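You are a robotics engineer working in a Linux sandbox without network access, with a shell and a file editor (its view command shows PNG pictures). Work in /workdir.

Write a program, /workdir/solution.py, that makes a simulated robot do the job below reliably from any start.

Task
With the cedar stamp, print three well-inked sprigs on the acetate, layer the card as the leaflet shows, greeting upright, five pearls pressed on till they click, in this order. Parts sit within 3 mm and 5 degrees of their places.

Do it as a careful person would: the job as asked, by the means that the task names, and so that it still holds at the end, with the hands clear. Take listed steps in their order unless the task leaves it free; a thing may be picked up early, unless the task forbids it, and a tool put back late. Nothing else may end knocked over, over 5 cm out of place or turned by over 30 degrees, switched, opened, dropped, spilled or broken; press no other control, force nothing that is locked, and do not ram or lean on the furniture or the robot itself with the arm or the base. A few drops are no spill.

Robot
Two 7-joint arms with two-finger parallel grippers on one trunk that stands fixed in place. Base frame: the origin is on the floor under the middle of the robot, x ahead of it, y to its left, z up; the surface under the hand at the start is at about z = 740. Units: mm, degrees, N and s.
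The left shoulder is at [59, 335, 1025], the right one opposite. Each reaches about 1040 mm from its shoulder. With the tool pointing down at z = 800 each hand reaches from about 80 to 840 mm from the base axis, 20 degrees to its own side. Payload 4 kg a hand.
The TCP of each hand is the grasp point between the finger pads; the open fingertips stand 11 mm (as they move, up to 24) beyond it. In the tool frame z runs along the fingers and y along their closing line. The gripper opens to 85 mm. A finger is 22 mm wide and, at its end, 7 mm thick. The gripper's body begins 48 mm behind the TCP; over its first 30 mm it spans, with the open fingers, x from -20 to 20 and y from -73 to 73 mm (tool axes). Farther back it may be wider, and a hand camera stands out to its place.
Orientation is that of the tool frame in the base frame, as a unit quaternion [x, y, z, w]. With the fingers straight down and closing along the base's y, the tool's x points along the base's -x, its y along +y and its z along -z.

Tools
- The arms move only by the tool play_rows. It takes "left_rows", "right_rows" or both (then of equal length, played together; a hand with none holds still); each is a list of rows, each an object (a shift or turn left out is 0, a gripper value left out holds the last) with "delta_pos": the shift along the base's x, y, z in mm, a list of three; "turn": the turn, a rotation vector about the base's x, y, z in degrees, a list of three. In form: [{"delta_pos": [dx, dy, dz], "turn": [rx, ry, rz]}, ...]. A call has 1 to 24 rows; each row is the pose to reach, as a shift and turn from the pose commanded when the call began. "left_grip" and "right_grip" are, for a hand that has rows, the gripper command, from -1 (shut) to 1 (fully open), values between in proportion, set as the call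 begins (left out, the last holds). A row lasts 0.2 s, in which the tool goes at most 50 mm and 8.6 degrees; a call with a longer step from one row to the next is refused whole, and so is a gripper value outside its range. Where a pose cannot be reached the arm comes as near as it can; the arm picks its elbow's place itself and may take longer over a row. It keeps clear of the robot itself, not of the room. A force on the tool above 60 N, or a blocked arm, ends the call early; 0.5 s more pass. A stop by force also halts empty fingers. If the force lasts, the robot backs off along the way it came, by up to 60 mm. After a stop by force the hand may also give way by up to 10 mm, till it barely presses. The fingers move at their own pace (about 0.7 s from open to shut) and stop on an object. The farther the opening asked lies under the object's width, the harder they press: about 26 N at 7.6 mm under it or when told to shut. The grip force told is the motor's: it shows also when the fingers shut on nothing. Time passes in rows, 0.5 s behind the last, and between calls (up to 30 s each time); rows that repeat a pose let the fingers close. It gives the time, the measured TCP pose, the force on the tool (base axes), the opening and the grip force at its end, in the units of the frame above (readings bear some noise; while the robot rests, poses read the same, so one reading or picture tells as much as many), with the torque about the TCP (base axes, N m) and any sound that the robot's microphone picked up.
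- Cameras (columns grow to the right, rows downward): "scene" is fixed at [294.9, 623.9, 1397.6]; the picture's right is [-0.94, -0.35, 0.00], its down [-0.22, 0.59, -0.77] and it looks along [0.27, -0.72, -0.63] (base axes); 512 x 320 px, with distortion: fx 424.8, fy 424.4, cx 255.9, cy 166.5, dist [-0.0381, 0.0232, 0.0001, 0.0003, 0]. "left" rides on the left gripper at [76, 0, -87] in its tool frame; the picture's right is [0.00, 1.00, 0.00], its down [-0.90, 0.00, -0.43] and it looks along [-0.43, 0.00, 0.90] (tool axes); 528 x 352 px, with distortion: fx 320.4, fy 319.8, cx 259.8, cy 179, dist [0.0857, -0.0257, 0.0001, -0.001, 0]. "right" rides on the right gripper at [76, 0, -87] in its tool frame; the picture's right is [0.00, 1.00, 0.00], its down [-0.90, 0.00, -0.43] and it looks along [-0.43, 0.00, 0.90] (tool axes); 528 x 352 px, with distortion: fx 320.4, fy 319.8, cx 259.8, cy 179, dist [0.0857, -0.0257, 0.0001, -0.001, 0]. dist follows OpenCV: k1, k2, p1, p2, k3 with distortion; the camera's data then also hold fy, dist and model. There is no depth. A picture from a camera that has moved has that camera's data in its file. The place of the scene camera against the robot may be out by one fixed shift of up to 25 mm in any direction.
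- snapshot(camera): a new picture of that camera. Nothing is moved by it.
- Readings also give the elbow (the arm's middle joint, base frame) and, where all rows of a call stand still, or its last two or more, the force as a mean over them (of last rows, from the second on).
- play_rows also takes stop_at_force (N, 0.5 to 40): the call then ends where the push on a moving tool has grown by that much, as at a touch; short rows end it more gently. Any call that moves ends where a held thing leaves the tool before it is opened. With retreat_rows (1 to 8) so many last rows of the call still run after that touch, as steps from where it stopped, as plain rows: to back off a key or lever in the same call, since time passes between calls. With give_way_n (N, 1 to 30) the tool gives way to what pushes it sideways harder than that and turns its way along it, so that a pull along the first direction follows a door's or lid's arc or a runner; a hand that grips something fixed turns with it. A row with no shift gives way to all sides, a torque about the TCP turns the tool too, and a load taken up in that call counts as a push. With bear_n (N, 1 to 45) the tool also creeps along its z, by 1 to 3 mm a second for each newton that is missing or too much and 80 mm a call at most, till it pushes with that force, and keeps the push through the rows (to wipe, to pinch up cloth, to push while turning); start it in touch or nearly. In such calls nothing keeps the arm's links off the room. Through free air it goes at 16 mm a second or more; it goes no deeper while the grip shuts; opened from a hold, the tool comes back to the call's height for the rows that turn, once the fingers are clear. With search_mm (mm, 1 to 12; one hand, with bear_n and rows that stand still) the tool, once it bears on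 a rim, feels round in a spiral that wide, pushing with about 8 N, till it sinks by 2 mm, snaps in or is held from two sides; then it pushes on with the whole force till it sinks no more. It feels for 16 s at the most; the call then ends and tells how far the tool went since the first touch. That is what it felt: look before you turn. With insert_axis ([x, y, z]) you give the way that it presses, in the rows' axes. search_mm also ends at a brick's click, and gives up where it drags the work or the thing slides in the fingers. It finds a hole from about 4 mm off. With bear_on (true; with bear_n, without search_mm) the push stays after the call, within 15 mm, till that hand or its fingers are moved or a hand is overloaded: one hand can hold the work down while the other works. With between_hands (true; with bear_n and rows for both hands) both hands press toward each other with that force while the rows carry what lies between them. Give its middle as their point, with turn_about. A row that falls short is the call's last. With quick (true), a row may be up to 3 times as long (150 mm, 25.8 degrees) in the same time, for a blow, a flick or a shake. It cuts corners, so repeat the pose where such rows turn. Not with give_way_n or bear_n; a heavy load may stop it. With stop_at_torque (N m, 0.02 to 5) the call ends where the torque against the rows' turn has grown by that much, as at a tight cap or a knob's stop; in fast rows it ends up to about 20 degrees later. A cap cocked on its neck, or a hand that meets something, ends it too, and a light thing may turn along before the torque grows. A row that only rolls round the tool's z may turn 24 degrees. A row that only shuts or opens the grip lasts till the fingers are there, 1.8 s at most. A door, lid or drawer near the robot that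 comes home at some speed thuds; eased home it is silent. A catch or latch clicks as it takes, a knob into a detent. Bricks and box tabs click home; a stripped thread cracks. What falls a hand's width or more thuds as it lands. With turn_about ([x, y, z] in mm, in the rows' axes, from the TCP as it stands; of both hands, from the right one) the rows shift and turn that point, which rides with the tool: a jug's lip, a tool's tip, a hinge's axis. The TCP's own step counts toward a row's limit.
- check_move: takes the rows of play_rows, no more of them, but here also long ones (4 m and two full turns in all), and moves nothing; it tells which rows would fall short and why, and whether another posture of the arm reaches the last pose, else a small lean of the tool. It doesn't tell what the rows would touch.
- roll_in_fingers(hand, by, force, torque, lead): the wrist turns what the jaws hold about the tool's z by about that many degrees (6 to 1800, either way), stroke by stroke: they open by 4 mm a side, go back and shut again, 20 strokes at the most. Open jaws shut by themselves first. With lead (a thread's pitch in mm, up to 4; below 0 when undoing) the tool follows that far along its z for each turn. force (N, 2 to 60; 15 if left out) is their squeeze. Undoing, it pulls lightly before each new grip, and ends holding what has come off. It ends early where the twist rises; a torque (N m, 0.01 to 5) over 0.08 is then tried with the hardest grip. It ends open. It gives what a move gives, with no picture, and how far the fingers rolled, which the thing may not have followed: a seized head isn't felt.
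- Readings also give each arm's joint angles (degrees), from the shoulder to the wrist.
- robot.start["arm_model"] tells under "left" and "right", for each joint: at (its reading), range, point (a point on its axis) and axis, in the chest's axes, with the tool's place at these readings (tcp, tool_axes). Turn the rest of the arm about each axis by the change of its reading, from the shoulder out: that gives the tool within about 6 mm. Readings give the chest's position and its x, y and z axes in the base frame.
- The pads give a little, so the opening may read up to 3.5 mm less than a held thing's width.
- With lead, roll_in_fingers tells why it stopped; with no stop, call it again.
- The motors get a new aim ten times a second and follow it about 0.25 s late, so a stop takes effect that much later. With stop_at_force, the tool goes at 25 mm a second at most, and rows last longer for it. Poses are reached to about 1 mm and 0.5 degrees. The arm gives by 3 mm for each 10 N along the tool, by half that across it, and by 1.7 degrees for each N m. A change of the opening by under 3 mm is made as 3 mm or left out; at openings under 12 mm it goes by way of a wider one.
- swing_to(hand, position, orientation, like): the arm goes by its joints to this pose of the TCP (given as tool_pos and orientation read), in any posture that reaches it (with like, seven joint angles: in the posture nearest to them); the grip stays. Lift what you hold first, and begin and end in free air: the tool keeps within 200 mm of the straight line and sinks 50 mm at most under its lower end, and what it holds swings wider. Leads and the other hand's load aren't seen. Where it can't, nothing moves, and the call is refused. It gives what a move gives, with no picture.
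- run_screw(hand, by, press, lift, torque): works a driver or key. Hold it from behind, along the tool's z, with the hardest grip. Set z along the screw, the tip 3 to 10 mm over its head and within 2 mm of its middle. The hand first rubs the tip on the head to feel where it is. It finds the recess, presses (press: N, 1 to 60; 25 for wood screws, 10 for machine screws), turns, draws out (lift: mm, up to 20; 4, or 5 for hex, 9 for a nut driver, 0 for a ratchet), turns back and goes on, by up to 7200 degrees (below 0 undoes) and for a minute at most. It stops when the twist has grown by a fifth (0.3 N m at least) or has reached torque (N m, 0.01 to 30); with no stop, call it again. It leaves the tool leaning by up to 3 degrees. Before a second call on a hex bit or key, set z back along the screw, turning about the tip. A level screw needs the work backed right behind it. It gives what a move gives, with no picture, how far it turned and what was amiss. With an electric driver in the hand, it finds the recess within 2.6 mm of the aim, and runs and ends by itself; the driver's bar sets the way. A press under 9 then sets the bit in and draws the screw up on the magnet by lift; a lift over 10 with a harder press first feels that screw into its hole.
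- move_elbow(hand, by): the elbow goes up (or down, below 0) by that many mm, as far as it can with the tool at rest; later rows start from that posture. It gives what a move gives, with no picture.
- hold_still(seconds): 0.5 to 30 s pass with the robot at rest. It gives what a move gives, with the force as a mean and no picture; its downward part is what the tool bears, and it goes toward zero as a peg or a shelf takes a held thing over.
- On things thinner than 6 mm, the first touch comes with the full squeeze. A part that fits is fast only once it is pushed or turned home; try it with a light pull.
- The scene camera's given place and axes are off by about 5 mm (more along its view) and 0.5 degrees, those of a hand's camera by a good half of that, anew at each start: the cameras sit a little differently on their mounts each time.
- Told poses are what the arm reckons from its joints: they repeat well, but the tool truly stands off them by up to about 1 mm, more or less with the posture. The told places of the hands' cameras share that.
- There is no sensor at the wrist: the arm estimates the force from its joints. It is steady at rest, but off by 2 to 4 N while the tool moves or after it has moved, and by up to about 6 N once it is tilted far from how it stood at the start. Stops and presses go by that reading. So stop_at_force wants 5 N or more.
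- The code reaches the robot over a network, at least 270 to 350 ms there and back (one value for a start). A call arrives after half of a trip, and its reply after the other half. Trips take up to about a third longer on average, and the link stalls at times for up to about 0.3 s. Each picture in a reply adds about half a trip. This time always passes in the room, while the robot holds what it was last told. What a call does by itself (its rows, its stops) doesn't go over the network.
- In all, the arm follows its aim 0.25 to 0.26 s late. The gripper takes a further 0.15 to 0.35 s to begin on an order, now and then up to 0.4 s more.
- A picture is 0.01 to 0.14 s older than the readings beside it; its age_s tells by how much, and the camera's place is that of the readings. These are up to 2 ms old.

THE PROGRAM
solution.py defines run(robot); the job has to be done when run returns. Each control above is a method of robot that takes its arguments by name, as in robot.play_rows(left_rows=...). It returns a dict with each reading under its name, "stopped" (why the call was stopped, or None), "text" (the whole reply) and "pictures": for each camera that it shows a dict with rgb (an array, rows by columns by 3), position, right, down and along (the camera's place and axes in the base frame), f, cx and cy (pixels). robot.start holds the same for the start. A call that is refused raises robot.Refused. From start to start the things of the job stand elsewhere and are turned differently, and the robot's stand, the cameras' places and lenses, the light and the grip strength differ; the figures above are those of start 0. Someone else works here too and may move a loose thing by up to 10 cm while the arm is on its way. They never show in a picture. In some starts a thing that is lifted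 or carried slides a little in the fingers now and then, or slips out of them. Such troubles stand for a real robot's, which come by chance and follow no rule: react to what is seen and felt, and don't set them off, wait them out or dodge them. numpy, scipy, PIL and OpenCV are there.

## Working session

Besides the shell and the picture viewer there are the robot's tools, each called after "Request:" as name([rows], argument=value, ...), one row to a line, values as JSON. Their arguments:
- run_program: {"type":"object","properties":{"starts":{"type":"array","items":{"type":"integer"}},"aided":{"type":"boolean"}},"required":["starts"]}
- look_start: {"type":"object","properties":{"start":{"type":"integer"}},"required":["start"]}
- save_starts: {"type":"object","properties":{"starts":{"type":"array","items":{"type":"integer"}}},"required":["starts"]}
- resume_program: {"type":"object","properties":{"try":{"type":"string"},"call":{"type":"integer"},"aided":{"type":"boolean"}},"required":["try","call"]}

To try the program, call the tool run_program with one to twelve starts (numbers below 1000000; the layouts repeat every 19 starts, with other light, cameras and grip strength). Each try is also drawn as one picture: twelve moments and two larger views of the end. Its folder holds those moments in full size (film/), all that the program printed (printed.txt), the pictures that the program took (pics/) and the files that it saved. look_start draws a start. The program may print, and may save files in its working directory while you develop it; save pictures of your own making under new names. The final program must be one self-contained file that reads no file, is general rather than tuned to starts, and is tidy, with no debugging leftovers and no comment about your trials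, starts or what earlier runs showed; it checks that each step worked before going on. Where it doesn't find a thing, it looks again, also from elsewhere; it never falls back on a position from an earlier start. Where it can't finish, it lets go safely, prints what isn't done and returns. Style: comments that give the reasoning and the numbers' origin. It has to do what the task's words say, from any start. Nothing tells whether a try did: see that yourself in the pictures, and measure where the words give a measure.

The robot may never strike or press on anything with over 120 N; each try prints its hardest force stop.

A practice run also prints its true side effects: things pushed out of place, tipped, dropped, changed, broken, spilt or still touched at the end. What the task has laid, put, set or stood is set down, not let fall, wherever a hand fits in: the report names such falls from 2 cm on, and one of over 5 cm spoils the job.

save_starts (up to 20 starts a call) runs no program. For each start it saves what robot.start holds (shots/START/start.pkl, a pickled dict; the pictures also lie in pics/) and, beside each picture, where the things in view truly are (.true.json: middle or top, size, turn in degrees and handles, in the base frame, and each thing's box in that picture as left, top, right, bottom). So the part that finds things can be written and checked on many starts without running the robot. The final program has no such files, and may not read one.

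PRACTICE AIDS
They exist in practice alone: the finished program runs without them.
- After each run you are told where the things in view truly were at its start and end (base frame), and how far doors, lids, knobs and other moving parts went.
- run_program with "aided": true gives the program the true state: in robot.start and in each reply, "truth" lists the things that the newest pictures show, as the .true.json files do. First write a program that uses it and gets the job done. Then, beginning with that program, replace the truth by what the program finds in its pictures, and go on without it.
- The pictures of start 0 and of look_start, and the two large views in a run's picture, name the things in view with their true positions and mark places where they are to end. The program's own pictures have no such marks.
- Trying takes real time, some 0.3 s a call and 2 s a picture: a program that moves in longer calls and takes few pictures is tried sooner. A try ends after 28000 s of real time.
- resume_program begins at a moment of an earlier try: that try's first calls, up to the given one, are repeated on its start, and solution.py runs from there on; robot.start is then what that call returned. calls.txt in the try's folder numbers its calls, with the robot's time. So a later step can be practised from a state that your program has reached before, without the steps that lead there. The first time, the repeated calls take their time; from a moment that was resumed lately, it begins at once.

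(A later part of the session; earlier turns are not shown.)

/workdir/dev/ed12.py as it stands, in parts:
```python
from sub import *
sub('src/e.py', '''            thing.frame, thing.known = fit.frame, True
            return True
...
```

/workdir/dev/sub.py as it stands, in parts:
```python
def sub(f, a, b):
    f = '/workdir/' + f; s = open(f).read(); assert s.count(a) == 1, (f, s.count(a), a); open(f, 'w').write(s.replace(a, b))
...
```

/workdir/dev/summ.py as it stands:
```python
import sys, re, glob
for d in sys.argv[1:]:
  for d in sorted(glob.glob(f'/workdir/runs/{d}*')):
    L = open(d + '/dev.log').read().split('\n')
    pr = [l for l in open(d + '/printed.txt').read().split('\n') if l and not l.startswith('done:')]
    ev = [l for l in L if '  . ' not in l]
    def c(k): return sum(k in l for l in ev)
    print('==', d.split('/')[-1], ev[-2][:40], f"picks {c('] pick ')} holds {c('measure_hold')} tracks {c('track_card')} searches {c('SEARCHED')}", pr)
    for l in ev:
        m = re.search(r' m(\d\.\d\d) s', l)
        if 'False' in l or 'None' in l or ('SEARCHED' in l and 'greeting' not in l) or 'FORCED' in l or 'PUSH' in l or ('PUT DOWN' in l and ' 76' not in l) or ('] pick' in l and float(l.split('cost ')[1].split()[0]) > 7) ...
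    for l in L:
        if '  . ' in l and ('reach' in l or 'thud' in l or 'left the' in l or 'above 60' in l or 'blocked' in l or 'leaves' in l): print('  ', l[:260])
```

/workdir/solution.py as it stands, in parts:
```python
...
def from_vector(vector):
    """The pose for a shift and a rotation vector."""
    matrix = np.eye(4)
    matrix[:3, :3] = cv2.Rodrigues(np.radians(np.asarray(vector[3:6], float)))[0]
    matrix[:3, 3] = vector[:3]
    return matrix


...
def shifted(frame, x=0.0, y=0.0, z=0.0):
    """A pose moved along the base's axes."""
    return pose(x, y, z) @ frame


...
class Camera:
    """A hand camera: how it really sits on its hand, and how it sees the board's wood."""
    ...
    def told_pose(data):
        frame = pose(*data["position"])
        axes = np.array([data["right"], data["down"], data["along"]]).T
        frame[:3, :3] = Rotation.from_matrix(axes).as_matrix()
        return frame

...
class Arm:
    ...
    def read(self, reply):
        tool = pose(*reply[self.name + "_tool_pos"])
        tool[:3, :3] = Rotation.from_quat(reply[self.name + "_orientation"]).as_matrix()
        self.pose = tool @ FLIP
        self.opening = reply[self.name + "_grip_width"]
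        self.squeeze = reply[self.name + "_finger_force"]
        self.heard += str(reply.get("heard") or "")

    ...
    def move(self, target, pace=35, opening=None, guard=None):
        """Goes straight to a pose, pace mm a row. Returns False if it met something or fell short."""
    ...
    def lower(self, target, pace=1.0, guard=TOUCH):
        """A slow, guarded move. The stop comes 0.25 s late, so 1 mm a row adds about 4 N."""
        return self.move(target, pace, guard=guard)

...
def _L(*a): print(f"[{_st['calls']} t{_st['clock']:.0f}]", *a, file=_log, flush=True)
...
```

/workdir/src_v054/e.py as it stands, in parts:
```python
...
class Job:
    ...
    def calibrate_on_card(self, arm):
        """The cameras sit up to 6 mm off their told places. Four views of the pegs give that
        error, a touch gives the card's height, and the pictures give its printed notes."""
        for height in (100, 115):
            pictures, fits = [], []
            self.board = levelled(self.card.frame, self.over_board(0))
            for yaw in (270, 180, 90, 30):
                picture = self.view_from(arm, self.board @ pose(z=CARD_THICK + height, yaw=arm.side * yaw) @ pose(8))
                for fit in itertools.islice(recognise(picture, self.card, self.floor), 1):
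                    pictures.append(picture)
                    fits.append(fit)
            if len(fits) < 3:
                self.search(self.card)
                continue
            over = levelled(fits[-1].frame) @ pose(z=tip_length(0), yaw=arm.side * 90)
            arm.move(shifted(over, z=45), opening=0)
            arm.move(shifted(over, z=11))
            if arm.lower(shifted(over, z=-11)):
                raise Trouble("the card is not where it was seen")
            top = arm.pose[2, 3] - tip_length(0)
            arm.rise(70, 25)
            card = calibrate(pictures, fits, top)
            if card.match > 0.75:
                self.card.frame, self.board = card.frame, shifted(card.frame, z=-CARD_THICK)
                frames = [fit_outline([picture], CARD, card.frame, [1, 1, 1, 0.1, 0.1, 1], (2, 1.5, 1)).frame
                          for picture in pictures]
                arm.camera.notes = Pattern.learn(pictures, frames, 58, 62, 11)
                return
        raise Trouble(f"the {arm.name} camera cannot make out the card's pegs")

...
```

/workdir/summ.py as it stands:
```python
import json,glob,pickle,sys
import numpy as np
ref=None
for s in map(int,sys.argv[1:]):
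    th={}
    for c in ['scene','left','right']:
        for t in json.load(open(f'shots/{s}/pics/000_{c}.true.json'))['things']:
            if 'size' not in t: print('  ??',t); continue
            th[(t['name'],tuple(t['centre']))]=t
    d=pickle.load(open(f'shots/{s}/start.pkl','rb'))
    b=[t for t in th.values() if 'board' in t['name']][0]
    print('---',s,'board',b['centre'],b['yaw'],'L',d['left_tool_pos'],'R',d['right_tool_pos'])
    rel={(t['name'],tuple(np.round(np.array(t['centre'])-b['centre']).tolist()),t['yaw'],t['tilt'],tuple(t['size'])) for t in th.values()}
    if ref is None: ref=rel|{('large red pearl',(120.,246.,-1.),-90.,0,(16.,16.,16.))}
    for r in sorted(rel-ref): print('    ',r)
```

```bash
cd /workdir; cut -c1-260 runs/055_start100/dev.log | grep -v "^.*look "; for d in runs/049*; do grep -E "^\[(22|36) " $d/dev.log | cut -c1-110; grep -E "^\[(21|35) " $d/dev.log | cut -c1-70; done | head -60
```

```text
[3 t19]   . l 6 {'left_grip': 1.0} [619.2, 201.1, 980.3] F [-1.0, -1.0, -0.5] w 85.0 0.1 J7 75.9 
[5 t24]   . l 13 {'left_grip': 1.0} [640.3, 148.8, 979.3] F [1.4, -0.4, -0.4] w 85.0 0.1 J7 -11.4 
[7 t28]   . l 13  [449.7, 410.7, 1000.0] F [0.0, 0.5, 0.4] w 85.0 0.0 J7 103.2 
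[8 t31]   . r 6 {'right_grip': 1.0} [620.8, -199.8, 979.4] F [-2.0, -0.1, 0.9] w 85.0 0.1 J7 76.3 
[10 t35]   . r 13 {'right_grip': 1.0} [639.6, -149.6, 980.4] F [-1.4, -1.6, 0.3] w 85.0 0.1 J7 -11.6 
[11 t35] card fit [622.64  57.8  750.25  -0.08  -0.3    0.08] 1.0 0.65
[11 t35] spot card back True [622.64  57.8  750.25  -0.08  -0.3    0.08] m1.00 s0.65 TRUE [620.0, 60.0, 764.0] y0.0 t0 z[746.0, 782.0]
[12 t39]   . r 13 {'right_grip': 1.0} [622.1, 66.1, 851.0] F [-0.6, -0.6, 0.0] w 85.0 0.0 J7 -115.2 
[13 t39] card fit [620.96  56.1  750.48  -0.1    0.03  -0.3 ] 0.9833333333333333 1.0
[14 t43]   . r 12 {'right_grip': 1.0} [614.5, 57.3, 850.9] F [-3.1, 1.2, 1.0] w 85.0 0.1 J7 -28.5 
[15 t43] card fit [622.03  57.57 750.11  -0.14  -0.3   -0.03] 0.9833333333333333 1.0
[16 t47]   . r 13 {'right_grip': 1.0} [622.7, 49.9, 851.1] F [-1.9, -0.4, -2.3] w 85.0 0.1 J7 57.8 
[17 t47] card fit [620.35  58.8  750.37  -0.09  -0.07   0.29] 0.9666666666666667 1.0
[18 t50]   . r 8 {'right_grip': 1.0} [630.3, 52.9, 850.6] F [-1.5, -0.9, 0.6] w 85.0 0.2 J7 113.7 
[19 t50] card fit [619.16  58.16 750.28  -0.06   0.1    0.17] 0.9777777777777777 0.75
[20 t54]   . r 8 {'right_grip': -1.0} [618.7, 58.4, 819.1] F [-2.3, 0.4, 0.4] w 0.0 30.3 J7 56.1 
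[21 t55]   . r 1  [619.3, 58.4, 785.6] F [-1.7, 1.1, -0.1] w 0.0 30.6 J7 56.5 
[22 t59]   . r 22 {'stop_at_force': 6} [619.3, 58.8, 774.4] F [-2.3, 0.3, 1.8] w 0.0 30.3 J7 56.5 ["stopped in row 17 (right hand): the force on the tool changed by as much as was asked; the commanded pose now lies on the row's line, as far along as "]
[23 t60]   . r 3  [619.0, 58.1, 844.2] F [-2.5, -0.2, 0.1] w 0.0 30.6 J7 56.3 
[23 t60] calibrate_on_card right err [ 0.27  0.43  0.41 -0.25 -0.01 -0.06] card [620.59  59.14 750.5   -0.06   0.     0.  ] wood [147.78 133.65 113.99] spots 110
[24 t65]   . r 12  [450.7, -408.7, 1000.2] F [-0.9, 2.2, 0.1] w 0.0 30.7 J7 102.8 
[25 t70]   . l 22 {'left_grip': 1.0} [600.5, 93.9, 868.4] F [-0.5, -0.3, 0.2] w 85.0 0.0 J7 -76.0 
[26 t72]   . l 3 {'left_grip': 1.0} [620.2, 50.6, 850.8] F [0.6, -0.4, 0.0] w 85.0 0.2 J7 -99.5 
[27 t72] card fit [617.53  61.45 758.44  -0.27  -0.18  -0.08] 0.9916666666666667 1.0
[28 t76]   . l 12 {'left_grip': 1.0} [613.0, 59.0, 850.4] F [-1.2, -0.8, 0.6] w 85.0 0.0 J7 -18.0 
[29 t76] card fit [622.43  62.73 758.26  -0.29   0.06  -0.1 ] 0.9916666666666667 1.0
[30 t80]   . l 12 {'left_grip': 1.0} [620.0, 67.7, 849.8] F [0.3, -0.2, 0.0] w 85.0 0.1 J7 61.2 
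[31 t80] card fit [623.83  57.79 758.4   -0.28   0.04   0.07] 0.9833333333333333 1.0
[32 t83]   . l 9 {'left_grip': 1.0} [628.3, 63.0, 850.9] F [-0.7, 0.9, -0.6] w 85.0 0.0 J7 115.9 
[33 t83] card fit [620.78  56.12 758.44  -0.3   -0.03   0.01] 0.98989898989899 0.825
[34 t86]   . l 8 {'left_grip': -1.0} [620.4, 55.8, 827.1] F [-1.0, -0.3, -0.3] w 0.0 30.7 J7 60.8 
[35 t88]   . l 1  [620.4, 56.6, 793.2] F [-0.4, -0.6, -0.1] w 0.0 31.0 J7 61.5 
[36 t93]   . l 22 {'stop_at_force': 6} [621.0, 56.1, 774.7] F [-0.6, 0.0, 5.2] w 0.0 27.5 J7 60.8 
[36 t93] END cpu 3.641603823
[22 t50]   . r 22 {'stop_at_force': 6} [619.7, -41.5, 774.0] F [1.6, -1.6, 1.6] w 0.0 12.3 J7 58.2 ["stopped i
[36 t85]   . l 22 {'stop_at_force': 6} [618.4, -38.9, 775.1] F [0.5, -0.9, 0.1] w 0.0 16.9 J7 57.0 ["stopped i
[21 t46]   . r 1  [619.5, -41.5, 785.5] F [0.0, -1.3, 0.2] w 0.0 17.3 
[35 t80]   . l 1  [618.1, -38.8, 787.6] F [-0.4, -2.8, -1.9] w 0.0 17.
[22 t52]   . r 22 {'stop_at_force': 6} [620.5, 8.0, 774.7] F [-1.6, 0.1, 0.3] w 0.0 22.9 J7 57.5 ["stopped in 
[36 t85]   . l 22 {'stop_at_force': 6} [618.9, 9.4, 775.1] F [0.0, 2.0, 2.4] w 0.0 20.3 J7 58.5 ["stopped in r
[21 t47]   . r 1  [620.6, 8.9, 787.1] F [-2.7, 0.8, 0.3] w 0.0 22.4 J7
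[35 t80]   . l 1  [619.0, 8.9, 786.9] F [0.4, 0.6, 1.6] w 0.0 23.9 J7 
[22 t49]   . r 22 {'stop_at_force': 6} [621.5, 11.6, 774.0] F [0.4, -1.2, 1.4] w 0.0 21.5 J7 57.7 ["stopped in
[36 t81]   . l 22 {'stop_at_force': 6} [617.6, 10.6, 774.1] F [0.1, 0.1, -0.9] w 0.0 21.6 J7 59.0 ["stopped in
[21 t46]   . r 1  [621.1, 11.5, 783.2] F [-0.3, 0.3, -1.3] w 0.0 22.2 
[35 t78]   . l 1  [617.2, 11.3, 780.6] F [-0.5, -0.1, -2.2] w 0.0 21.1
[22 t49]   . r 22 {'stop_at_force': 6} [622.3, -39.7, 774.8] F [-1.8, -1.1, -0.3] w 0.0 15.6 J7 60.1 ["stopped
[36 t81]   . l 22 {'stop_at_force': 6} [617.5, -39.7, 775.0] F [-1.0, 0.1, 0.7] w 0.0 16.2 J7 56.0 ["stopped i
[21 t44]   . r 1  [621.8, -39.8, 788.2] F [-1.7, -0.1, 0.4] w 0.0 15.5
[35 t77]   . l 1  [618.3, -40.3, 786.9] F [-0.4, 2.0, -0.3] w 0.0 16.5
[22 t57]   . r 22 {'stop_at_force': 6} [615.8, 61.3, 774.7] F [0.4, -0.6, 1.3] w 0.0 21.4 J7 56.2 ["stopped in
[36 t90]   . l 22 {'stop_at_force': 6} [621.0, 58.1, 774.0] F [0.6, 0.1, 1.5] w 0.0 23.0 J7 60.9 ["stopped in 
[21 t53]   . r 1  [616.2, 61.1, 786.5] F [0.0, 0.1, 0.0] w 0.0 21.9 J7
[35 t86]   . l 1  [620.7, 58.2, 782.8] F [0.9, 0.0, 0.3] w 0.0 22.5 J7
[22 t45]   . r 22 {'stop_at_force': 6} [622.5, -43.8, 774.7] F [-0.8, -0.2, -0.6] w 0.0 26.3 J7 60.8 ["stopped
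[36 t76]   . l 22 {'stop_at_force': 6} [622.2, -42.6, 774.7] F [0.6, -0.9, 2.7] w 0.0 26.6 J7 56.3 ["stopped i
[21 t42]   . r 1  [622.1, -44.3, 782.1] F [-0.6, -0.3, -2.3] w 0.0 27.
[35 t73]   . l 1  [623.2, -43.3, 783.4] F [-1.3, 0.7, 0.2] w 0.0 26.6 
[22 t48]   . r 22 {'stop_at_force': 6} [620.7, -40.6, 774.7] F [0.4, 0.8, 0.6] w 0.0 17.1 J7 59.9 ["stopped in
[36 t81]   . l 22 {'stop_at_force': 6} [618.7, -41.1, 774.9] F [-0.1, -0.7, 3.3] w 0.0 13.0 J7 56.5 ["stopped 
[21 t44]   . r 1  [620.4, -41.5, 784.7] F [0.1, -0.5, -0.7] w 0.0 17.5
[35 t78]   . l 1  [618.8, -41.3, 783.7] F [-1.0, -0.3, 1.1] w 0.0 12.7
[22 t50]   . r 22 {'stop_at_force': 6} [623.0, -91.4, 774.7] F [1.1, -1.1, 0.3] w 0.0 29.6 J7 63.0 ["stopped i
[36 t81]   . l 22 {'stop_at_force': 6} [623.1, -89.6, 774.1] F [-1.8, 1.1, 1.0] w 0.0 29.8 J7 55.8 ["stopped i
[21 t47]   . r 1  [623.3, -92.3, 784.6] F [1.8, -0.6, -2.1] w 0.0 29.6
[35 t77]   . l 1  [624.3, -90.5, 785.5] F [-0.3, 0.6, 1.5] w 0.0 29.5 
[22 t47]   . r 22 {'stop_at_force': 6} [622.0, 56.5, 774.9] F [-1.9, -2.7, 0.5] w 0.0 31.6 J7 56.7 ["stopped i
[36 t81]   . l 22 {'stop_at_force': 6} [623.3, 59.0, 774.7] F [-0.5, -0.3, -0.8] w 0.0 30.2 J7 61.1 ["stopped 
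[21 t44]   . r 1  [623.2, 58.5, 784.0] F [-0.8, -1.9, 0.9] w 0.0 31.9 
[35 t77]   . l 1  [623.1, 59.5, 786.2] F [-0.6, 0.1, -1.5] w 0.0 31.3 
[22 t49]   . r 22 {'stop_at_force': 6} [618.5, -88.8, 774.9] F [-1.7, 1.2, 0.3] w 0.0 33.9 J7 62.0 ["stopped i
[36 t81]   . l 22 {'stop_at_force': 6} [622.2, -89.2, 773.4] F [1.6, 0.3, -0.7] w 0.0 33.8 J7 54.9 ["stopped i
[21 t46]   . r 1  [618.2, -88.1, 787.6] F [-1.1, 3.0, -0.9] w 0.0 34.0
[35 t76]   . l 1  [623.3, -90.9, 788.1] F [0.9, 0.0, 1.4] w 0.0 34.0 J
[22 t48]   . r 22 {'stop_at_force': 6} [621.3, -89.4, 774.4] F [-0.6, 0.2, 1.5] w 0.0 22.0 J7 63.0 ["stopped i
[36 t80]   . l 22 {'stop_at_force': 6} [618.8, -93.9, 774.9] F [-0.1, -0.7, 0.9] w 0.0 19.6 J7 55.2 ["stopped 
[21 t44]   . r 1  [622.0, -88.8, 782.6] F [-0.1, 0.1, 0.1] w 0.0 22.2 
[35 t75]   . l 1  [619.7, -95.0, 792.2] F [0.9, -1.6, -0.5] w 0.0 19.4
[22 t61]   . r 22 {'stop_at_force': 6} [620.1, 60.3, 774.8] F [0.0, -0.6, 1.6] w 0.0 29.1 J7 56.9 ["stopped in
[36 t92]   . l 22 {'stop_at_force': 6} [623.0, 59.9, 774.8] F [-0.1, 1.0, 0.0] w 0.0 21.6 J7 60.5 ["stopped in
[21 t56]   . r 1  [621.4, 61.1, 793.4] F [0.7, 0.0, 1.4] w 0.0 29.0 J7
[35 t89]   . l 1  [622.2, 60.6, 783.8] F [1.2, 0.5, -0.8] w 0.0 21.4 J
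```

```bash
cd /workdir/dev; python - <<'E'
from sub import *
e='src/e.py'
sub(e, '''            arm.move(shifted(over, z=11))
            if arm.lower(shifted(over, z=-11)):
''', '''            arm.move(shifted(over, z=18))  # along its view a camera may be out by 10 mm and more
            if arm.lower(shifted(over, z=-26)):
''')
sub(e, '"""The cameras sit up to 6 mm off their told places.', '"""The cameras sit several mm off their told places.')
E
cat > x_cam.py <<'E'

# stress: larger mounting errors and worse pictures
_CAM = {h: dict(shift=_rng.normal(0, 1, 3) * [3.5, 3.5, 5], turn=_rng.normal(0, 0.4, 3), gain=np.exp(_rng.normal(0, 0.17) + _rng.normal(0, 0.05, 3)),
                blur=_rng.uniform(0, 0.6), noise=_rng.uniform(0, 3)) for h in ('left', 'right')}
_L('CAM', _CAM)
def _spoil(o):
    for h, d in (o.get('pictures') or {}).items():
        if h in _CAM:
            c = _CAM[h]; T = Camera.told_pose(d) @ from_vector([*c['shift'], *c['turn']])
            d['position'], d['right'], d['down'], d['along'] = T[:3, 3], T[:3, 0], T[:3, 1], T[:3, 2]
            im = d['rgb'].astype(np.float32) * c['gain'].astype(np.float32)
            if c['blur'] > 0.2: im = cv2.GaussianBlur(im, (0, 0), c['blur'])
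            d['rgb'] = (im + _rng.normal(0, c['noise'], im.shape)).clip(0, 255).astype(np.uint8)
    return o
class _Spoilt:
    def __init__(s, r): s.r = r; s.start = _spoil(r.start); s.Refused = r.Refused
    def __getattr__(s, k): return lambda **kw: _spoil(getattr(s.r, k)(**kw))
_run_plain = run
def run(robot): _run_plain(_Spoilt(robot))
E
cd ..; ./build.sh dev; cat dev/x_cam.py >> solution.py; python -c "import ast;ast.parse(open('solution.py').read())"
```

```text
1851 solution.py
```

Request:
run_program(starts=[100,61,62,63,64,65,66,67,68,69], aided=true)

```text
start 100: the program ran to its end; ended at 878 s after 469 calls; force stops 0; side effects: none; picture: runs/056_start100/film.png
truly, at the start (base frame, mm): cedar stamp middle [670.0, 315.0, 758.0], turned -90.0 degrees; framed acetate window middle [540.0, 260.0, 750.0], turned -90.0 degrees; red ribbon band middle [660.0, -140.0, 757.0], turned -90.0 degrees; green spacer band middle [738.0, -140.0, 757.0], turned -90.0 degrees; gold card frame middle [540.0, -140.0, 757.0], turned -90.0 degrees; cream greeting band middle [495.0, 60.0, 757.0], turned -90.0 degrees; white holly band middle [742.0, 60.0, 761.0], turned -90.0 degrees; large red pearl middle [740.0, 190.0, 754.0], turned -90.0 degrees; large red pearl middle [675.0, 190.0, 754.0], turned -90.0 degrees; large red pearl middle [740.0, 248.0, 754.0], turned -90.0 degrees; large red pearl middle [675.0, 248.0, 754.0], turned -90.0 degrees; large red pearl middle [740.0, 306.0, 754.0], turned -90.0 degrees; green ink pad middle [565.0, 440.0, 748.0], turned -90.0 degrees; music paper card back middle [620.0, 60.0, 764.0], turned -90.0 degrees; card project board middle [620.0, 60.0, 755.0], turned -90.0 degrees
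truly, at the end (base frame, mm): cedar stamp middle [670.0, 314.0, 758.0], turned -90.0 degrees; framed acetate window middle [620.0, 60.0, 760.0], turned -90.0 degrees; red ribbon band middle [575.0, 59.0, 753.0], turned -90.0 degrees; green spacer band middle [674.0, 60.0, 753.0], turned -90.0 degrees; gold card frame middle [620.0, 59.0, 767.0], turned -90.0 degrees; cream greeting band middle [565.0, 59.0, 771.0], turned -89.0 degrees; white holly band middle [677.0, 59.0, 775.0], turned -90.0 degrees; large red pearl middle [565.0, 115.0, 782.0], turned -161.0 degrees; large red pearl middle [677.0, 3.0, 782.0], turned -75.0 degrees; large red pearl middle [565.0, 3.0, 782.0], turned -105.0 degrees; large red pearl middle [677.0, 59.0, 781.0], turned -150.0 degrees; large red pearl middle [677.0, 115.0, 782.0], turned 151.0 degrees; music paper card back middle [621.0, 59.0, 764.0], turned -90.0 degrees; card project board middle [620.0, 60.0, 755.0], turned -90.0 degrees; green ink pad middle [563.0, 441.0, 748.0], turned -91.0 degrees; card leaflet middle [923.0, 112.0, 873.0], turned -89.0 degrees
done: the sprigs
the green band slipped out of the fingers
done: the green band
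done: the red band
done: the acetate window
done: the gold frame
done: the holly band
done: the greeting band
done: the pearls

start 61: the program ran to its end; ended at 987 s after 527 calls; force stops 0; side effects: none; picture: runs/056_start61/film.png
truly, at the start (base frame, mm): cedar stamp middle [670.0, 165.0, 758.0], turned -90.0 degrees; framed acetate window middle [540.0, 110.0, 750.0], turned -90.0 degrees; red ribbon band middle [660.0, -290.0, 757.0], turned -90.0 degrees; green spacer band middle [738.0, -290.0, 757.0], turned -90.0 degrees; gold card frame middle [540.0, -290.0, 757.0], turned -90.0 degrees; cream greeting band middle [495.0, -90.0, 757.0], turned -90.0 degrees; white holly band middle [753.0, -55.0, 761.0], turned 86.0 degrees; large red pearl middle [740.0, 40.0, 754.0], turned -90.0 degrees; large red pearl middle [675.0, 40.0, 754.0], turned -90.0 degrees; large red pearl middle [740.0, 98.0, 754.0], turned -90.0 degrees; large red pearl middle [675.0, 98.0, 754.0], turned -90.0 degrees; large red pearl middle [679.0, 285.0, 748.0], turned -27.0 degrees; music paper card back middle [620.0, -90.0, 764.0], turned -90.0 degrees; card project board middle [620.0, -90.0, 755.0], turned -90.0 degrees; green ink pad middle [565.0, 290.0, 748.0], turned -90.0 degrees; card leaflet middle [908.0, -90.0, 873.0], turned -90.0 degrees
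truly, at the end (base frame, mm): cedar stamp middle [671.0, 168.0, 758.0], turned -90.0 degrees; framed acetate window middle [622.0, -91.0, 760.0], turned -90.0 degrees; red ribbon band middle [575.0, -90.0, 753.0], turned -90.0 degrees; green spacer band middle [674.0, -89.0, 753.0], turned -90.0 degrees; gold card frame middle [621.0, -91.0, 767.0], turned -90.0 degrees; cream greeting band middle [565.0, -90.0, 771.0], turned -90.0 degrees; white holly band middle [677.0, -90.0, 775.0], turned 90.0 degrees; large red pearl middle [565.0, -34.0, 782.0], turned -111.0 degrees; large red pearl middle [677.0, -146.0, 782.0], turned -1.0 degrees; large red pearl middle [565.0, -146.0, 782.0], turned -33.0 degrees; large red pearl middle [677.0, -90.0, 781.0], turned 2.0 degrees; large red pearl middle [677.0, -34.0, 782.0], turned 124.0 degrees; music paper card back middle [621.0, -90.0, 764.0], turned -90.0 degrees; card project board middle [620.0, -90.0, 755.0], turned -90.0 degrees; card leaflet middle [908.0, -90.0, 873.0], turned -90.0 degrees; green ink pad middle [567.0, 292.0, 748.0], turned -91.0 degrees
done: the sprigs
done: the green band
done: the red band
done: the acetate window
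the gold frame slipped out of the fingers
done: the gold frame
done: the holly band
done: the greeting band
done: the pearls

start 62: the program ran to its end; ended at 1032 s after 528 calls; force stops 0; side effects: none; picture: runs/056_start62/film.png
truly, at the start (base frame, mm): cedar stamp middle [670.0, 315.0, 758.0], turned -90.0 degrees; framed acetate window middle [540.0, 260.0, 750.0], turned -90.0 degrees; red ribbon band middle [660.0, -140.0, 757.0], turned -90.0 degrees; green spacer band middle [738.0, -140.0, 757.0], turned -90.0 degrees; gold card frame middle [540.0, -140.0, 757.0], turned -90.0 degrees; cream greeting band middle [495.0, 60.0, 757.0], turned -90.0 degrees; white holly band middle [742.0, 60.0, 761.0], turned -90.0 degrees; large red pearl middle [740.0, 190.0, 754.0], turned -90.0 degrees; large red pearl middle [675.0, 190.0, 754.0], turned -90.0 degrees; large red pearl middle [740.0, 248.0, 754.0], turned -90.0 degrees; large red pearl middle [675.0, 248.0, 754.0], turned -90.0 degrees; large red pearl middle [740.0, 306.0, 754.0], turned -90.0 degrees; green ink pad middle [565.0, 440.0, 748.0], turned -90.0 degrees; music paper card back middle [620.0, 60.0, 764.0], turned -90.0 degrees; card project board middle [620.0, 60.0, 755.0], turned -90.0 degrees
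truly, at the end (base frame, mm): cedar stamp middle [670.0, 314.0, 758.0], turned -90.0 degrees; framed acetate window middle [621.0, 59.0, 760.0], turned -90.0 degrees; red ribbon band middle [575.0, 59.0, 753.0], turned -90.0 degrees; green spacer band middle [674.0, 59.0, 753.0], turned -90.0 degrees; gold card frame middle [622.0, 59.0, 767.0], turned -90.0 degrees; cream greeting band middle [566.0, 59.0, 771.0], turned -90.0 degrees; white holly band middle [678.0, 60.0, 775.0], turned -90.0 degrees; large red pearl middle [565.0, 115.0, 782.0], turned 15.0 degrees; large red pearl middle [677.0, 3.0, 782.0], turned -17.0 degrees; large red pearl middle [565.0, 3.0, 782.0], turned -18.0 degrees; large red pearl middle [678.0, 60.0, 781.0], turned 61.0 degrees; large red pearl middle [677.0, 115.0, 782.0], turned 62.0 degrees; music paper card back middle [621.0, 59.0, 764.0], turned -90.0 degrees; card project board middle [621.0, 60.0, 755.0], turned -90.0 degrees; green ink pad middle [562.0, 442.0, 748.0], turned -91.0 degrees; card leaflet middle [923.0, 112.0, 873.0], turned -89.0 degrees
done: the sprigs
done: the green band
done: the red band
done: the acetate window
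done: the gold frame
done: the holly band
done: the greeting band
done: the pearls

start 63: the program ran to its end; ended at 811 s after 442 calls; force stops 0; side effects: none; picture: runs/056_start63/film.png
truly, at the start (base frame, mm): cedar stamp middle [670.0, 265.0, 758.0], turned -90.0 degrees; framed acetate window middle [540.0, 210.0, 750.0], turned -90.0 degrees; red ribbon band middle [660.0, -190.0, 757.0], turned -90.0 degrees; green spacer band middle [738.0, -190.0, 757.0], turned -90.0 degrees; gold card frame middle [540.0, -190.0, 757.0], turned -90.0 degrees; cream greeting band middle [495.0, 10.0, 757.0], turned -90.0 degrees; white holly band middle [742.0, 10.0, 761.0], turned -90.0 degrees; large red pearl middle [740.0, 140.0, 754.0], turned -90.0 degrees; large red pearl middle [675.0, 140.0, 754.0], turned -90.0 degrees; large red pearl middle [740.0, 198.0, 754.0], turned -90.0 degrees; large red pearl middle [675.0, 198.0, 754.0], turned -90.0 degrees; large red pearl middle [740.0, 256.0, 754.0], turned -90.0 degrees; green ink pad middle [565.0, 390.0, 748.0], turned -90.0 degrees; music paper card back middle [620.0, 10.0, 764.0], turned -90.0 degrees; card project board middle [620.0, 10.0, 755.0], turned -90.0 degrees
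truly, at the end (base frame, mm): cedar stamp middle [671.0, 265.0, 758.0], turned -90.0 degrees; framed acetate window middle [621.0, 9.0, 760.0], turned -90.0 degrees; red ribbon band middle [575.0, 9.0, 753.0], turned -90.0 degrees; green spacer band middle [674.0, 8.0, 753.0], turned -90.0 degrees; gold card frame middle [621.0, 9.0, 767.0], turned -90.0 degrees; cream greeting band middle [565.0, 9.0, 771.0], turned -90.0 degrees; white holly band middle [678.0, 9.0, 775.0], turned -90.0 degrees; large red pearl middle [565.0, 65.0, 782.0], turned -119.0 degrees; large red pearl middle [677.0, -47.0, 782.0], turned 15.0 degrees; large red pearl middle [565.0, -47.0, 782.0], turned -75.0 degrees; large red pearl middle [678.0, 9.0, 781.0], turned -1.0 degrees; large red pearl middle [677.0, 65.0, 782.0], turned -90.0 degrees; music paper card back middle [621.0, 9.0, 764.0], turned -90.0 degrees; card project board middle [620.0, 10.0, 755.0], turned -90.0 degrees; green ink pad middle [564.0, 390.0, 748.0], turned -90.0 degrees; card leaflet middle [924.0, -6.0, 873.0], turned -91.0 degrees
done: the sprigs
done: the green band
done: the red band
done: the acetate window
done: the gold frame
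done: the holly band
done: the greeting band
done: the pearls

start 64: the program ran to its end; ended at 938 s after 494 calls; force stops 0; side effects: none; picture: runs/056_start64/film.png
truly, at the start (base frame, mm): cedar stamp middle [670.0, 165.0, 758.0], turned -90.0 degrees; framed acetate window middle [540.0, 110.0, 750.0], turned -90.0 degrees; red ribbon band middle [660.0, -290.0, 757.0], turned -90.0 degrees; green spacer band middle [738.0, -290.0, 757.0], turned -90.0 degrees; gold card frame middle [540.0, -290.0, 757.0], turned -90.0 degrees; cream greeting band middle [495.0, -90.0, 757.0], turned -90.0 degrees; white holly band middle [742.0, -90.0, 761.0], turned -90.0 degrees; large red pearl middle [740.0, 40.0, 754.0], turned -90.0 degrees; large red pearl middle [675.0, 40.0, 754.0], turned -90.0 degrees; large red pearl middle [740.0, 98.0, 754.0], turned -90.0 degrees; large red pearl middle [675.0, 98.0, 754.0], turned -90.0 degrees; large red pearl middle [740.0, 156.0, 754.0], turned -90.0 degrees; green ink pad middle [565.0, 290.0, 748.0], turned -90.0 degrees; music paper card back middle [620.0, -90.0, 764.0], turned -90.0 degrees; card project board middle [620.0, -90.0, 755.0], turned -90.0 degrees
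truly, at the end (base frame, mm): cedar stamp middle [670.0, 164.0, 758.0], turned -90.0 degrees; framed acetate window middle [620.0, -90.0, 760.0], turned -89.0 degrees; red ribbon band middle [575.0, -91.0, 753.0], turned -90.0 degrees; green spacer band middle [673.0, -90.0, 753.0], turned -89.0 degrees; gold card frame middle [620.0, -90.0, 767.0], turned -89.0 degrees; cream greeting band middle [565.0, -91.0, 771.0], turned -90.0 degrees; white holly band middle [677.0, -90.0, 775.0], turned -89.0 degrees; large red pearl middle [564.0, -35.0, 782.0], turned -105.0 degrees; large red pearl middle [677.0, -146.0, 782.0], turned -133.0 degrees; large red pearl middle [565.0, -147.0, 782.0], turned -13.0 degrees; large red pearl middle [677.0, -90.0, 781.0], turned 2.0 degrees; large red pearl middle [676.0, -34.0, 782.0], turned -103.0 degrees; music paper card back middle [620.0, -91.0, 764.0], turned -89.0 degrees; card project board middle [620.0, -90.0, 755.0], turned -90.0 degrees; green ink pad middle [563.0, 292.0, 748.0], turned -91.0 degrees; card leaflet middle [921.0, -16.0, 873.0], turned -91.0 degrees
done: the sprigs
done: the green band
done: the red band
the acetate window slipped out of the fingers
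the acetate window slipped out of the fingers
done: the acetate window
done: the gold frame
done: the holly band
done: the greeting band
done: the pearls

start 65: the program ran to its end; ended at 794 s after 419 calls; force stops 0; side effects: none; picture: runs/056_start65/film.png
truly, at the start (base frame, mm): cedar stamp middle [670.0, 265.0, 758.0], turned -90.0 degrees; framed acetate window middle [540.0, 210.0, 750.0], turned -90.0 degrees; red ribbon band middle [660.0, -190.0, 757.0], turned -90.0 degrees; green spacer band middle [738.0, -190.0, 757.0], turned -90.0 degrees; gold card frame middle [540.0, -190.0, 757.0], turned -90.0 degrees; cream greeting band middle [495.0, 10.0, 757.0], turned -90.0 degrees; white holly band middle [742.0, 10.0, 761.0], turned -90.0 degrees; large red pearl middle [740.0, 140.0, 754.0], turned -90.0 degrees; large red pearl middle [675.0, 140.0, 754.0], turned -90.0 degrees; large red pearl middle [740.0, 198.0, 754.0], turned -90.0 degrees; large red pearl middle [675.0, 198.0, 754.0], turned -90.0 degrees; large red pearl middle [693.0, 395.0, 748.0], turned 14.0 degrees; music paper card back middle [620.0, 10.0, 764.0], turned -90.0 degrees; card project board middle [620.0, 10.0, 755.0], turned -90.0 degrees; green ink pad middle [565.0, 390.0, 748.0], turned -90.0 degrees
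truly, at the end (base frame, mm): cedar stamp middle [671.0, 265.0, 758.0], turned -90.0 degrees; framed acetate window middle [622.0, 8.0, 760.0], turned -90.0 degrees; red ribbon band middle [575.0, 8.0, 753.0], turned -90.0 degrees; green spacer band middle [673.0, 8.0, 753.0], turned -90.0 degrees; gold card frame middle [621.0, 8.0, 767.0], turned -90.0 degrees; cream greeting band middle [566.0, 8.0, 771.0], turned -90.0 degrees; white holly band middle [678.0, 8.0, 775.0], turned -90.0 degrees; large red pearl middle [565.0, 65.0, 782.0], turned -119.0 degrees; large red pearl middle [677.0, -47.0, 782.0], turned 0.0 degrees; large red pearl middle [565.0, -47.0, 782.0], turned -30.0 degrees; large red pearl middle [678.0, 8.0, 781.0], turned 0.0 degrees; large red pearl middle [677.0, 65.0, 782.0], turned -152.0 degrees; music paper card back middle [621.0, 9.0, 764.0], turned -90.0 degrees; card project board middle [620.0, 10.0, 755.0], turned -90.0 degrees; green ink pad middle [560.0, 390.0, 748.0], turned -91.0 degrees; card leaflet middle [912.0, -37.0, 873.0], turned -90.0 degrees
done: the sprigs
done: the green band
done: the red band
done: the acetate window
done: the gold frame
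done: the holly band
done: the greeting band
done: the pearls

start 66: the program ran to its end; ended at 827 s after 444 calls; force stops 0; side effects: none; picture: runs/056_start66/film.png
truly, at the start (base frame, mm): cedar stamp middle [670.0, 165.0, 758.0], turned -90.0 degrees; framed acetate window middle [540.0, 110.0, 750.0], turned -90.0 degrees; red ribbon band middle [660.0, -290.0, 757.0], turned -90.0 degrees; green spacer band middle [738.0, -290.0, 757.0], turned -90.0 degrees; gold card frame middle [540.0, -290.0, 757.0], turned -90.0 degrees; cream greeting band middle [495.0, -90.0, 757.0], turned -90.0 degrees; white holly band middle [742.0, -90.0, 761.0], turned -90.0 degrees; large red pearl middle [740.0, 40.0, 754.0], turned -90.0 degrees; large red pearl middle [675.0, 40.0, 754.0], turned -90.0 degrees; large red pearl middle [665.0, 290.0, 748.0], turned 66.0 degrees; large red pearl middle [675.0, 98.0, 754.0], turned -90.0 degrees; large red pearl middle [740.0, 156.0, 754.0], turned -90.0 degrees; green ink pad middle [565.0, 290.0, 748.0], turned -90.0 degrees; music paper card back middle [620.0, -90.0, 764.0], turned -90.0 degrees; card project board middle [620.0, -90.0, 755.0], turned -90.0 degrees; red napkin middle [564.0, -545.0, 757.0], its own corners [[629.0, -448.0, 745.0], [587.0, -514.0, 740.0], [487.0, -640.0, 741.0], [609.0, -533.0, 778.0]], 28% lying open
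truly, at the end (base frame, mm): cedar stamp middle [670.0, 165.0, 758.0], turned -90.0 degrees; framed acetate window middle [622.0, -92.0, 760.0], turned -90.0 degrees; red ribbon band middle [575.0, -92.0, 753.0], turned -90.0 degrees; green spacer band middle [674.0, -91.0, 753.0], turned -90.0 degrees; gold card frame middle [621.0, -91.0, 767.0], turned -90.0 degrees; cream greeting band middle [566.0, -91.0, 771.0], turned -90.0 degrees; white holly band middle [678.0, -92.0, 775.0], turned -90.0 degrees; large red pearl middle [566.0, -35.0, 782.0], turned -105.0 degrees; large red pearl middle [677.0, -147.0, 782.0], turned -18.0 degrees; large red pearl middle [678.0, -35.0, 782.0], turned -145.0 degrees; large red pearl middle [678.0, -92.0, 781.0], turned 2.0 degrees; large red pearl middle [565.0, -147.0, 782.0], turned -60.0 degrees; music paper card back middle [621.0, -91.0, 764.0], turned -90.0 degrees; card project board middle [620.0, -90.0, 755.0], turned -90.0 degrees; green ink pad middle [561.0, 292.0, 748.0], turned -90.0 degrees; card leaflet middle [916.0, -109.0, 873.0], turned -90.0 degrees
done: the sprigs
done: the green band
done: the red band
done: the acetate window
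done: the gold frame
done: the holly band
done: the greeting band
done: the pearls

start 67: the program ran to its end; ended at 806 s after 426 calls; force stops 0; side effects: none; picture: runs/056_start67/film.png
truly, at the start (base frame, mm): cedar stamp middle [670.0, 215.0, 758.0], turned -90.0 degrees; framed acetate window middle [540.0, 160.0, 750.0], turned -90.0 degrees; red ribbon band middle [660.0, -240.0, 757.0], turned -90.0 degrees; green spacer band middle [738.0, -240.0, 757.0], turned -90.0 degrees; gold card frame middle [540.0, -240.0, 757.0], turned -90.0 degrees; cream greeting band middle [495.0, -40.0, 757.0], turned -90.0 degrees; white holly band middle [742.0, -40.0, 761.0], turned -90.0 degrees; large red pearl middle [740.0, 90.0, 754.0], turned -90.0 degrees; large red pearl middle [675.0, 90.0, 754.0], turned -90.0 degrees; large red pearl middle [740.0, 148.0, 754.0], turned -90.0 degrees; large red pearl middle [675.0, 148.0, 754.0], turned -90.0 degrees; large red pearl middle [740.0, 206.0, 754.0], turned -90.0 degrees; music paper card back middle [620.0, -40.0, 764.0], turned -90.0 degrees; card project board middle [620.0, -40.0, 755.0], turned -90.0 degrees; green ink pad middle [565.0, 340.0, 748.0], turned -90.0 degrees; red napkin middle [564.0, -495.0, 757.0], its own corners [[629.0, -398.0, 745.0], [587.0, -464.0, 740.0], [487.0, -590.0, 741.0], [609.0, -483.0, 778.0]], 28% lying open
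truly, at the end (base frame, mm): cedar stamp middle [670.0, 214.0, 758.0], turned -90.0 degrees; framed acetate window middle [622.0, -41.0, 760.0], turned -90.0 degrees; red ribbon band middle [575.0, -41.0, 753.0], turned -90.0 degrees; green spacer band middle [674.0, -40.0, 753.0], turned -90.0 degrees; gold card frame middle [621.0, -41.0, 767.0], turned -90.0 degrees; cream greeting band middle [566.0, -41.0, 771.0], turned -90.0 degrees; white holly band middle [678.0, -41.0, 775.0], turned -90.0 degrees; large red pearl middle [565.0, 15.0, 782.0], turned -105.0 degrees; large red pearl middle [677.0, -97.0, 782.0], turned -15.0 degrees; large red pearl middle [565.0, -97.0, 782.0], turned -30.0 degrees; large red pearl middle [678.0, -41.0, 781.0], turned 60.0 degrees; large red pearl middle [677.0, 15.0, 782.0], turned -90.0 degrees; music paper card back middle [621.0, -41.0, 764.0], turned -90.0 degrees; card project board middle [620.0, -40.0, 755.0], turned -90.0 degrees; green ink pad middle [564.0, 341.0, 748.0], turned -90.0 degrees; card leaflet middle [925.0, -135.0, 873.0], turned -88.0 degrees
done: the sprigs
done: the green band
done: the red band
done: the acetate window
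done: the gold frame
done: the holly band
done: the greeting band
done: the pearls

start 68: the program ran to its end; ended at 885 s after 472 calls; force stops 0; side effects: none; picture: runs/056_start68/film.png
truly, at the start (base frame, mm): cedar stamp middle [670.0, 265.0, 758.0], turned -90.0 degrees; framed acetate window middle [540.0, 210.0, 750.0], turned -90.0 degrees; red ribbon band middle [660.0, -190.0, 757.0], turned -90.0 degrees; green spacer band middle [738.0, -190.0, 757.0], turned -90.0 degrees; gold card frame middle [540.0, -190.0, 757.0], turned -90.0 degrees; cream greeting band middle [495.0, 10.0, 757.0], turned -90.0 degrees; white holly band middle [742.0, 10.0, 761.0], turned -90.0 degrees; large red pearl middle [740.0, 140.0, 754.0], turned -90.0 degrees; large red pearl middle [675.0, 140.0, 754.0], turned -90.0 degrees; large red pearl middle [740.0, 198.0, 754.0], turned -90.0 degrees; large red pearl middle [675.0, 198.0, 754.0], turned -90.0 degrees; large red pearl middle [740.0, 256.0, 754.0], turned -90.0 degrees; green ink pad middle [565.0, 390.0, 748.0], turned -90.0 degrees; music paper card back middle [620.0, 10.0, 764.0], turned -90.0 degrees; card project board middle [620.0, 10.0, 755.0], turned -90.0 degrees
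truly, at the end (base frame, mm): cedar stamp middle [671.0, 267.0, 758.0], turned -90.0 degrees; framed acetate window middle [621.0, 10.0, 760.0], turned -90.0 degrees; red ribbon band middle [575.0, 9.0, 753.0], turned -90.0 degrees; green spacer band middle [674.0, 10.0, 753.0], turned -90.0 degrees; gold card frame middle [621.0, 10.0, 767.0], turned -90.0 degrees; cream greeting band middle [566.0, 9.0, 771.0], turned -90.0 degrees; white holly band middle [678.0, 9.0, 775.0], turned -90.0 degrees; large red pearl middle [565.0, 66.0, 782.0], turned -114.0 degrees; large red pearl middle [677.0, -46.0, 782.0], turned 164.0 degrees; large red pearl middle [565.0, -46.0, 782.0], turned 107.0 degrees; large red pearl middle [678.0, 9.0, 781.0], turned -1.0 degrees; large red pearl middle [677.0, 66.0, 782.0], turned 107.0 degrees; music paper card back middle [621.0, 10.0, 764.0], turned -90.0 degrees; card project board middle [620.0, 10.0, 755.0], turned -90.0 degrees; green ink pad middle [561.0, 391.0, 748.0], turned -90.0 degrees; card leaflet middle [914.0, 71.0, 873.0], turned -89.0 degrees
done: the sprigs
done: the green band
done: the red band
done: the acetate window
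done: the gold frame
done: the holly band
done: the greeting band
done: the pearls

start 69: the program ran to its end; ended at 858 s after 448 calls; force stops 0; side effects: none; picture: runs/056_start69/film.png
truly, at the start (base frame, mm): cedar stamp middle [670.0, 265.0, 758.0], turned -90.0 degrees; framed acetate window middle [540.0, 210.0, 750.0], turned -90.0 degrees; red ribbon band middle [660.0, -190.0, 757.0], turned -90.0 degrees; green spacer band middle [738.0, -190.0, 757.0], turned -90.0 degrees; gold card frame middle [540.0, -190.0, 757.0], turned -90.0 degrees; cream greeting band middle [495.0, 10.0, 757.0], turned -90.0 degrees; white holly band middle [690.0, -90.0, 752.0], turned -1.0 degrees; large red pearl middle [740.0, 140.0, 754.0], turned -90.0 degrees; large red pearl middle [675.0, 140.0, 754.0], turned -90.0 degrees; large red pearl middle [740.0, 198.0, 754.0], turned -90.0 degrees; large red pearl middle [806.0, 350.0, 748.0], turned 162.0 degrees; large red pearl middle [740.0, 256.0, 754.0], turned -90.0 degrees; green ink pad middle [565.0, 390.0, 748.0], turned -90.0 degrees; music paper card back middle [620.0, 10.0, 764.0], turned -90.0 degrees; card project board middle [620.0, 10.0, 755.0], turned -90.0 degrees
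truly, at the end (base frame, mm): cedar stamp middle [670.0, 264.0, 758.0], turned -90.0 degrees; framed acetate window middle [621.0, 9.0, 760.0], turned -90.0 degrees; red ribbon band middle [575.0, 8.0, 753.0], turned -90.0 degrees; green spacer band middle [673.0, 9.0, 753.0], turned -90.0 degrees; gold card frame middle [621.0, 10.0, 767.0], turned -90.0 degrees; cream greeting band middle [565.0, 9.0, 771.0], turned -90.0 degrees; white holly band middle [676.0, 9.0, 775.0], turned -90.0 degrees; large red pearl middle [565.0, -47.0, 782.0], turned -30.0 degrees; large red pearl middle [677.0, -47.0, 782.0], turned -151.0 degrees; large red pearl middle [676.0, 65.0, 782.0], turned -74.0 degrees; large red pearl middle [564.0, 65.0, 782.0], turned 102.0 degrees; large red pearl middle [676.0, 9.0, 781.0], turned -120.0 degrees; music paper card back middle [621.0, 9.0, 764.0], turned -90.0 degrees; card project board middle [620.0, 10.0, 755.0], turned -90.0 degrees; green ink pad middle [564.0, 390.0, 748.0], turned -91.0 degrees; card leaflet middle [921.0, -49.0, 873.0], turned -93.0 degrees
done: the sprigs
done: the green band
done: the red band
done: the acetate window
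the gold frame slipped out of the fingers
done: the gold frame
done: the holly band
done: the greeting band
done: the pearls
```

```bash
cd /workdir; python dev/summ.py 056 | cut -c1-200 | grep -v -E "search SEARCHED|spot pearl|look_closer pearl"; grep -B1 "look_closer holly" runs/056_start61/dev.log runs/056_start63/dev.log | cut -c1-200
```

```text
== 056_start100 [469 t877] END cpu 34.510563454 picks 13 holds 30 tracks 18 searches 1 ['the green band slipped out of the fingers']
   [184 t368]   . r 7  [709.7, -58.9, 821.0] F [-1.4, 0.1, 1.5] w 23.4 0.0 J7 75.5 ['stopped in row 4 (right hand): the held thing left the tool; the commanded pose is now the measured one']
== 056_start61 [527 t987] END cpu 37.742337393 picks 14 holds 33 tracks 17 searches 1 ['the gold frame slipped out of the fingers']
   [124 t243] ink => False
   [168 t328] press_sprig => False
   [334 t627]   . r 3  [597.8, -290.0, 790.5] F [0.0, 1.1, -0.8] w 10.4 0.0 J7 85.0 ['stopped in row 3 (right hand): the held thing left the tool; the commanded pose is now the measured one']
== 056_start62 [528 t1031] END cpu 45.854585997 picks 14 holds 37 tracks 22 searches 3 []
   [117 t241] press_sprig => False
   [306 t581] measure_hold gold frame True [ -0.5  -57.25 -18.87 -89.96  -0.98   0.94] m0.77 s0.41 n207 at [620.66  61.57 790.57  -0.33] TRUE [621.0, 61.0, 790.0] y0.0 t0 z[788.0, 792.0]
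   [423 t808] press_pearl => False
== 056_start63 [442 t811] END cpu 35.83477298 picks 12 holds 29 tracks 17 searches 1 []
   [204 t376] is_seated green band True [ 0.23 -0.44  0.29  0.2  -0.   -0.01] m0.77 s1.00 TRUE [673.0, 9.0, 753.0] y0.0 t0 z[751.0, 756.0]
== 056_start64 [494 t937] END cpu 41.125167627 picks 14 holds 32 tracks 19 searches 2 ['the acetate window slipped out of the fingers', 'the acetate window slipped out of the fingers']
   [329 t629] hangs_level => False
   [258 t504]   . l 7  [562.2, -90.1, 823.3] F [-0.1, 0.2, 1.1] w 15.6 0.0 J7 50.6 ['stopped in row 7 (left hand): the held thing left the tool; the commanded pose is now the measured one']
== 056_start65 [419 t793] END cpu 35.92513274 picks 12 holds 29 tracks 17 searches 1 []
== 056_start66 [444 t826] END cpu 37.677105106 picks 12 holds 29 tracks 17 searches 0 []
   [193 t370] measure_hold green band True [ -0.29  -0.43 -18.79  89.59  -1.38  -0.07] m0.77 s0.75 n134 at [673.53 -90.48 774.39  -0.52] TRUE [673.0, -90.0, 772.0] y0.0 t0 z[770.0, 775.0]
== 056_start67 [426 t806] END cpu 36.269459268 picks 12 holds 29 tracks 17 searches 1 []
== 056_start68 [472 t884] END cpu 40.341822264 picks 13 holds 35 tracks 20 searches 1 []
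   [124 t245] ink => False
   [266 t495] measure_hold acetate window True [ -1.55 -57.41 -17.27 -90.73  -0.67  -1.79] m0.28 s0.54 n176 at [620.68   8.74 798.01  -0.56] TRUE [621.0, 11.0, 790.0] y0.0 t1 z[784.0, 796.0]
== 056_start69 [448 t857] END cpu 36.403579937 picks 13 holds 29 tracks 17 searches 2 ['the gold frame slipped out of the fingers']
   [282 t542] measure_hold gold frame True [  0.73 -57.63 -19.93 -90.25  -0.26   0.66] m0.77 s0.45 n163 at [620.4   10.3  773.5   -0.36] TRUE [620.0, 10.0, 773.0] y0.0 t0 z[770.0, 775.0]
   [251 t486]   . l 1  [483.7, -189.7, 821.4] F [2.3, 1.2, 0.0] w 15.6 0.0 J7 35.6 ['stopped in row 1 (left hand): the held thing left the tool; the commanded pose is now the measured one']
runs/056_start61/dev.log-[371 t682] look 67 right
runs/056_start61/dev.log:[371 t682] look_closer holly band True [753.24 -55.01 758.15  -4.24   0.     0.  ] m0.96 s0.95 TRUE [753.0, -55.0, 761.0] y176.0 t0 z[755.0, 767.0]
--
runs/056_start61/dev.log-[391 t710] track_card True [620.25 -89.26 751.06  -0.49   0.    -0.01] m0.38 s0.29 TRUE [621.0, -90.0, 764.0] y0.0 t0 z[746.0, 782.0]
runs/056_start61/dev.log:[391 t710] look_closer holly band True [676.44 -89.43 772.68  -0.22   0.     0.  ] m0.99 s1.00 TRUE [676.0, -90.0, 775.0] y180.0 t0 z[769.0, 781.0]
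--
runs/056_start63/dev.log-[291 t519] look 55 right
runs/056_start63/dev.log:[291 t519] look_closer holly band True [742.16   9.76 757.77  -0.51   0.     0.  ] m1.00 s0.87 TRUE [742.0, 10.0, 761.0] y0.0 t0 z[755.0, 767.0]
--
runs/056_start63/dev.log-[311 t547] track_card True [620.3   10.19 750.34  -0.35  -0.01   0.  ] m0.39 s0.29 TRUE [621.0, 10.0, 764.0] y0.0 t0 z[746.0, 782.0]
runs/056_start63/dev.log:[311 t547] look_closer holly band True [677.22   9.62 772.42  -0.3    0.     0.  ] m0.98 s0.94 TRUE [677.0, 10.0, 775.0] y0.0 t0 z[769.0, 781.0]
```

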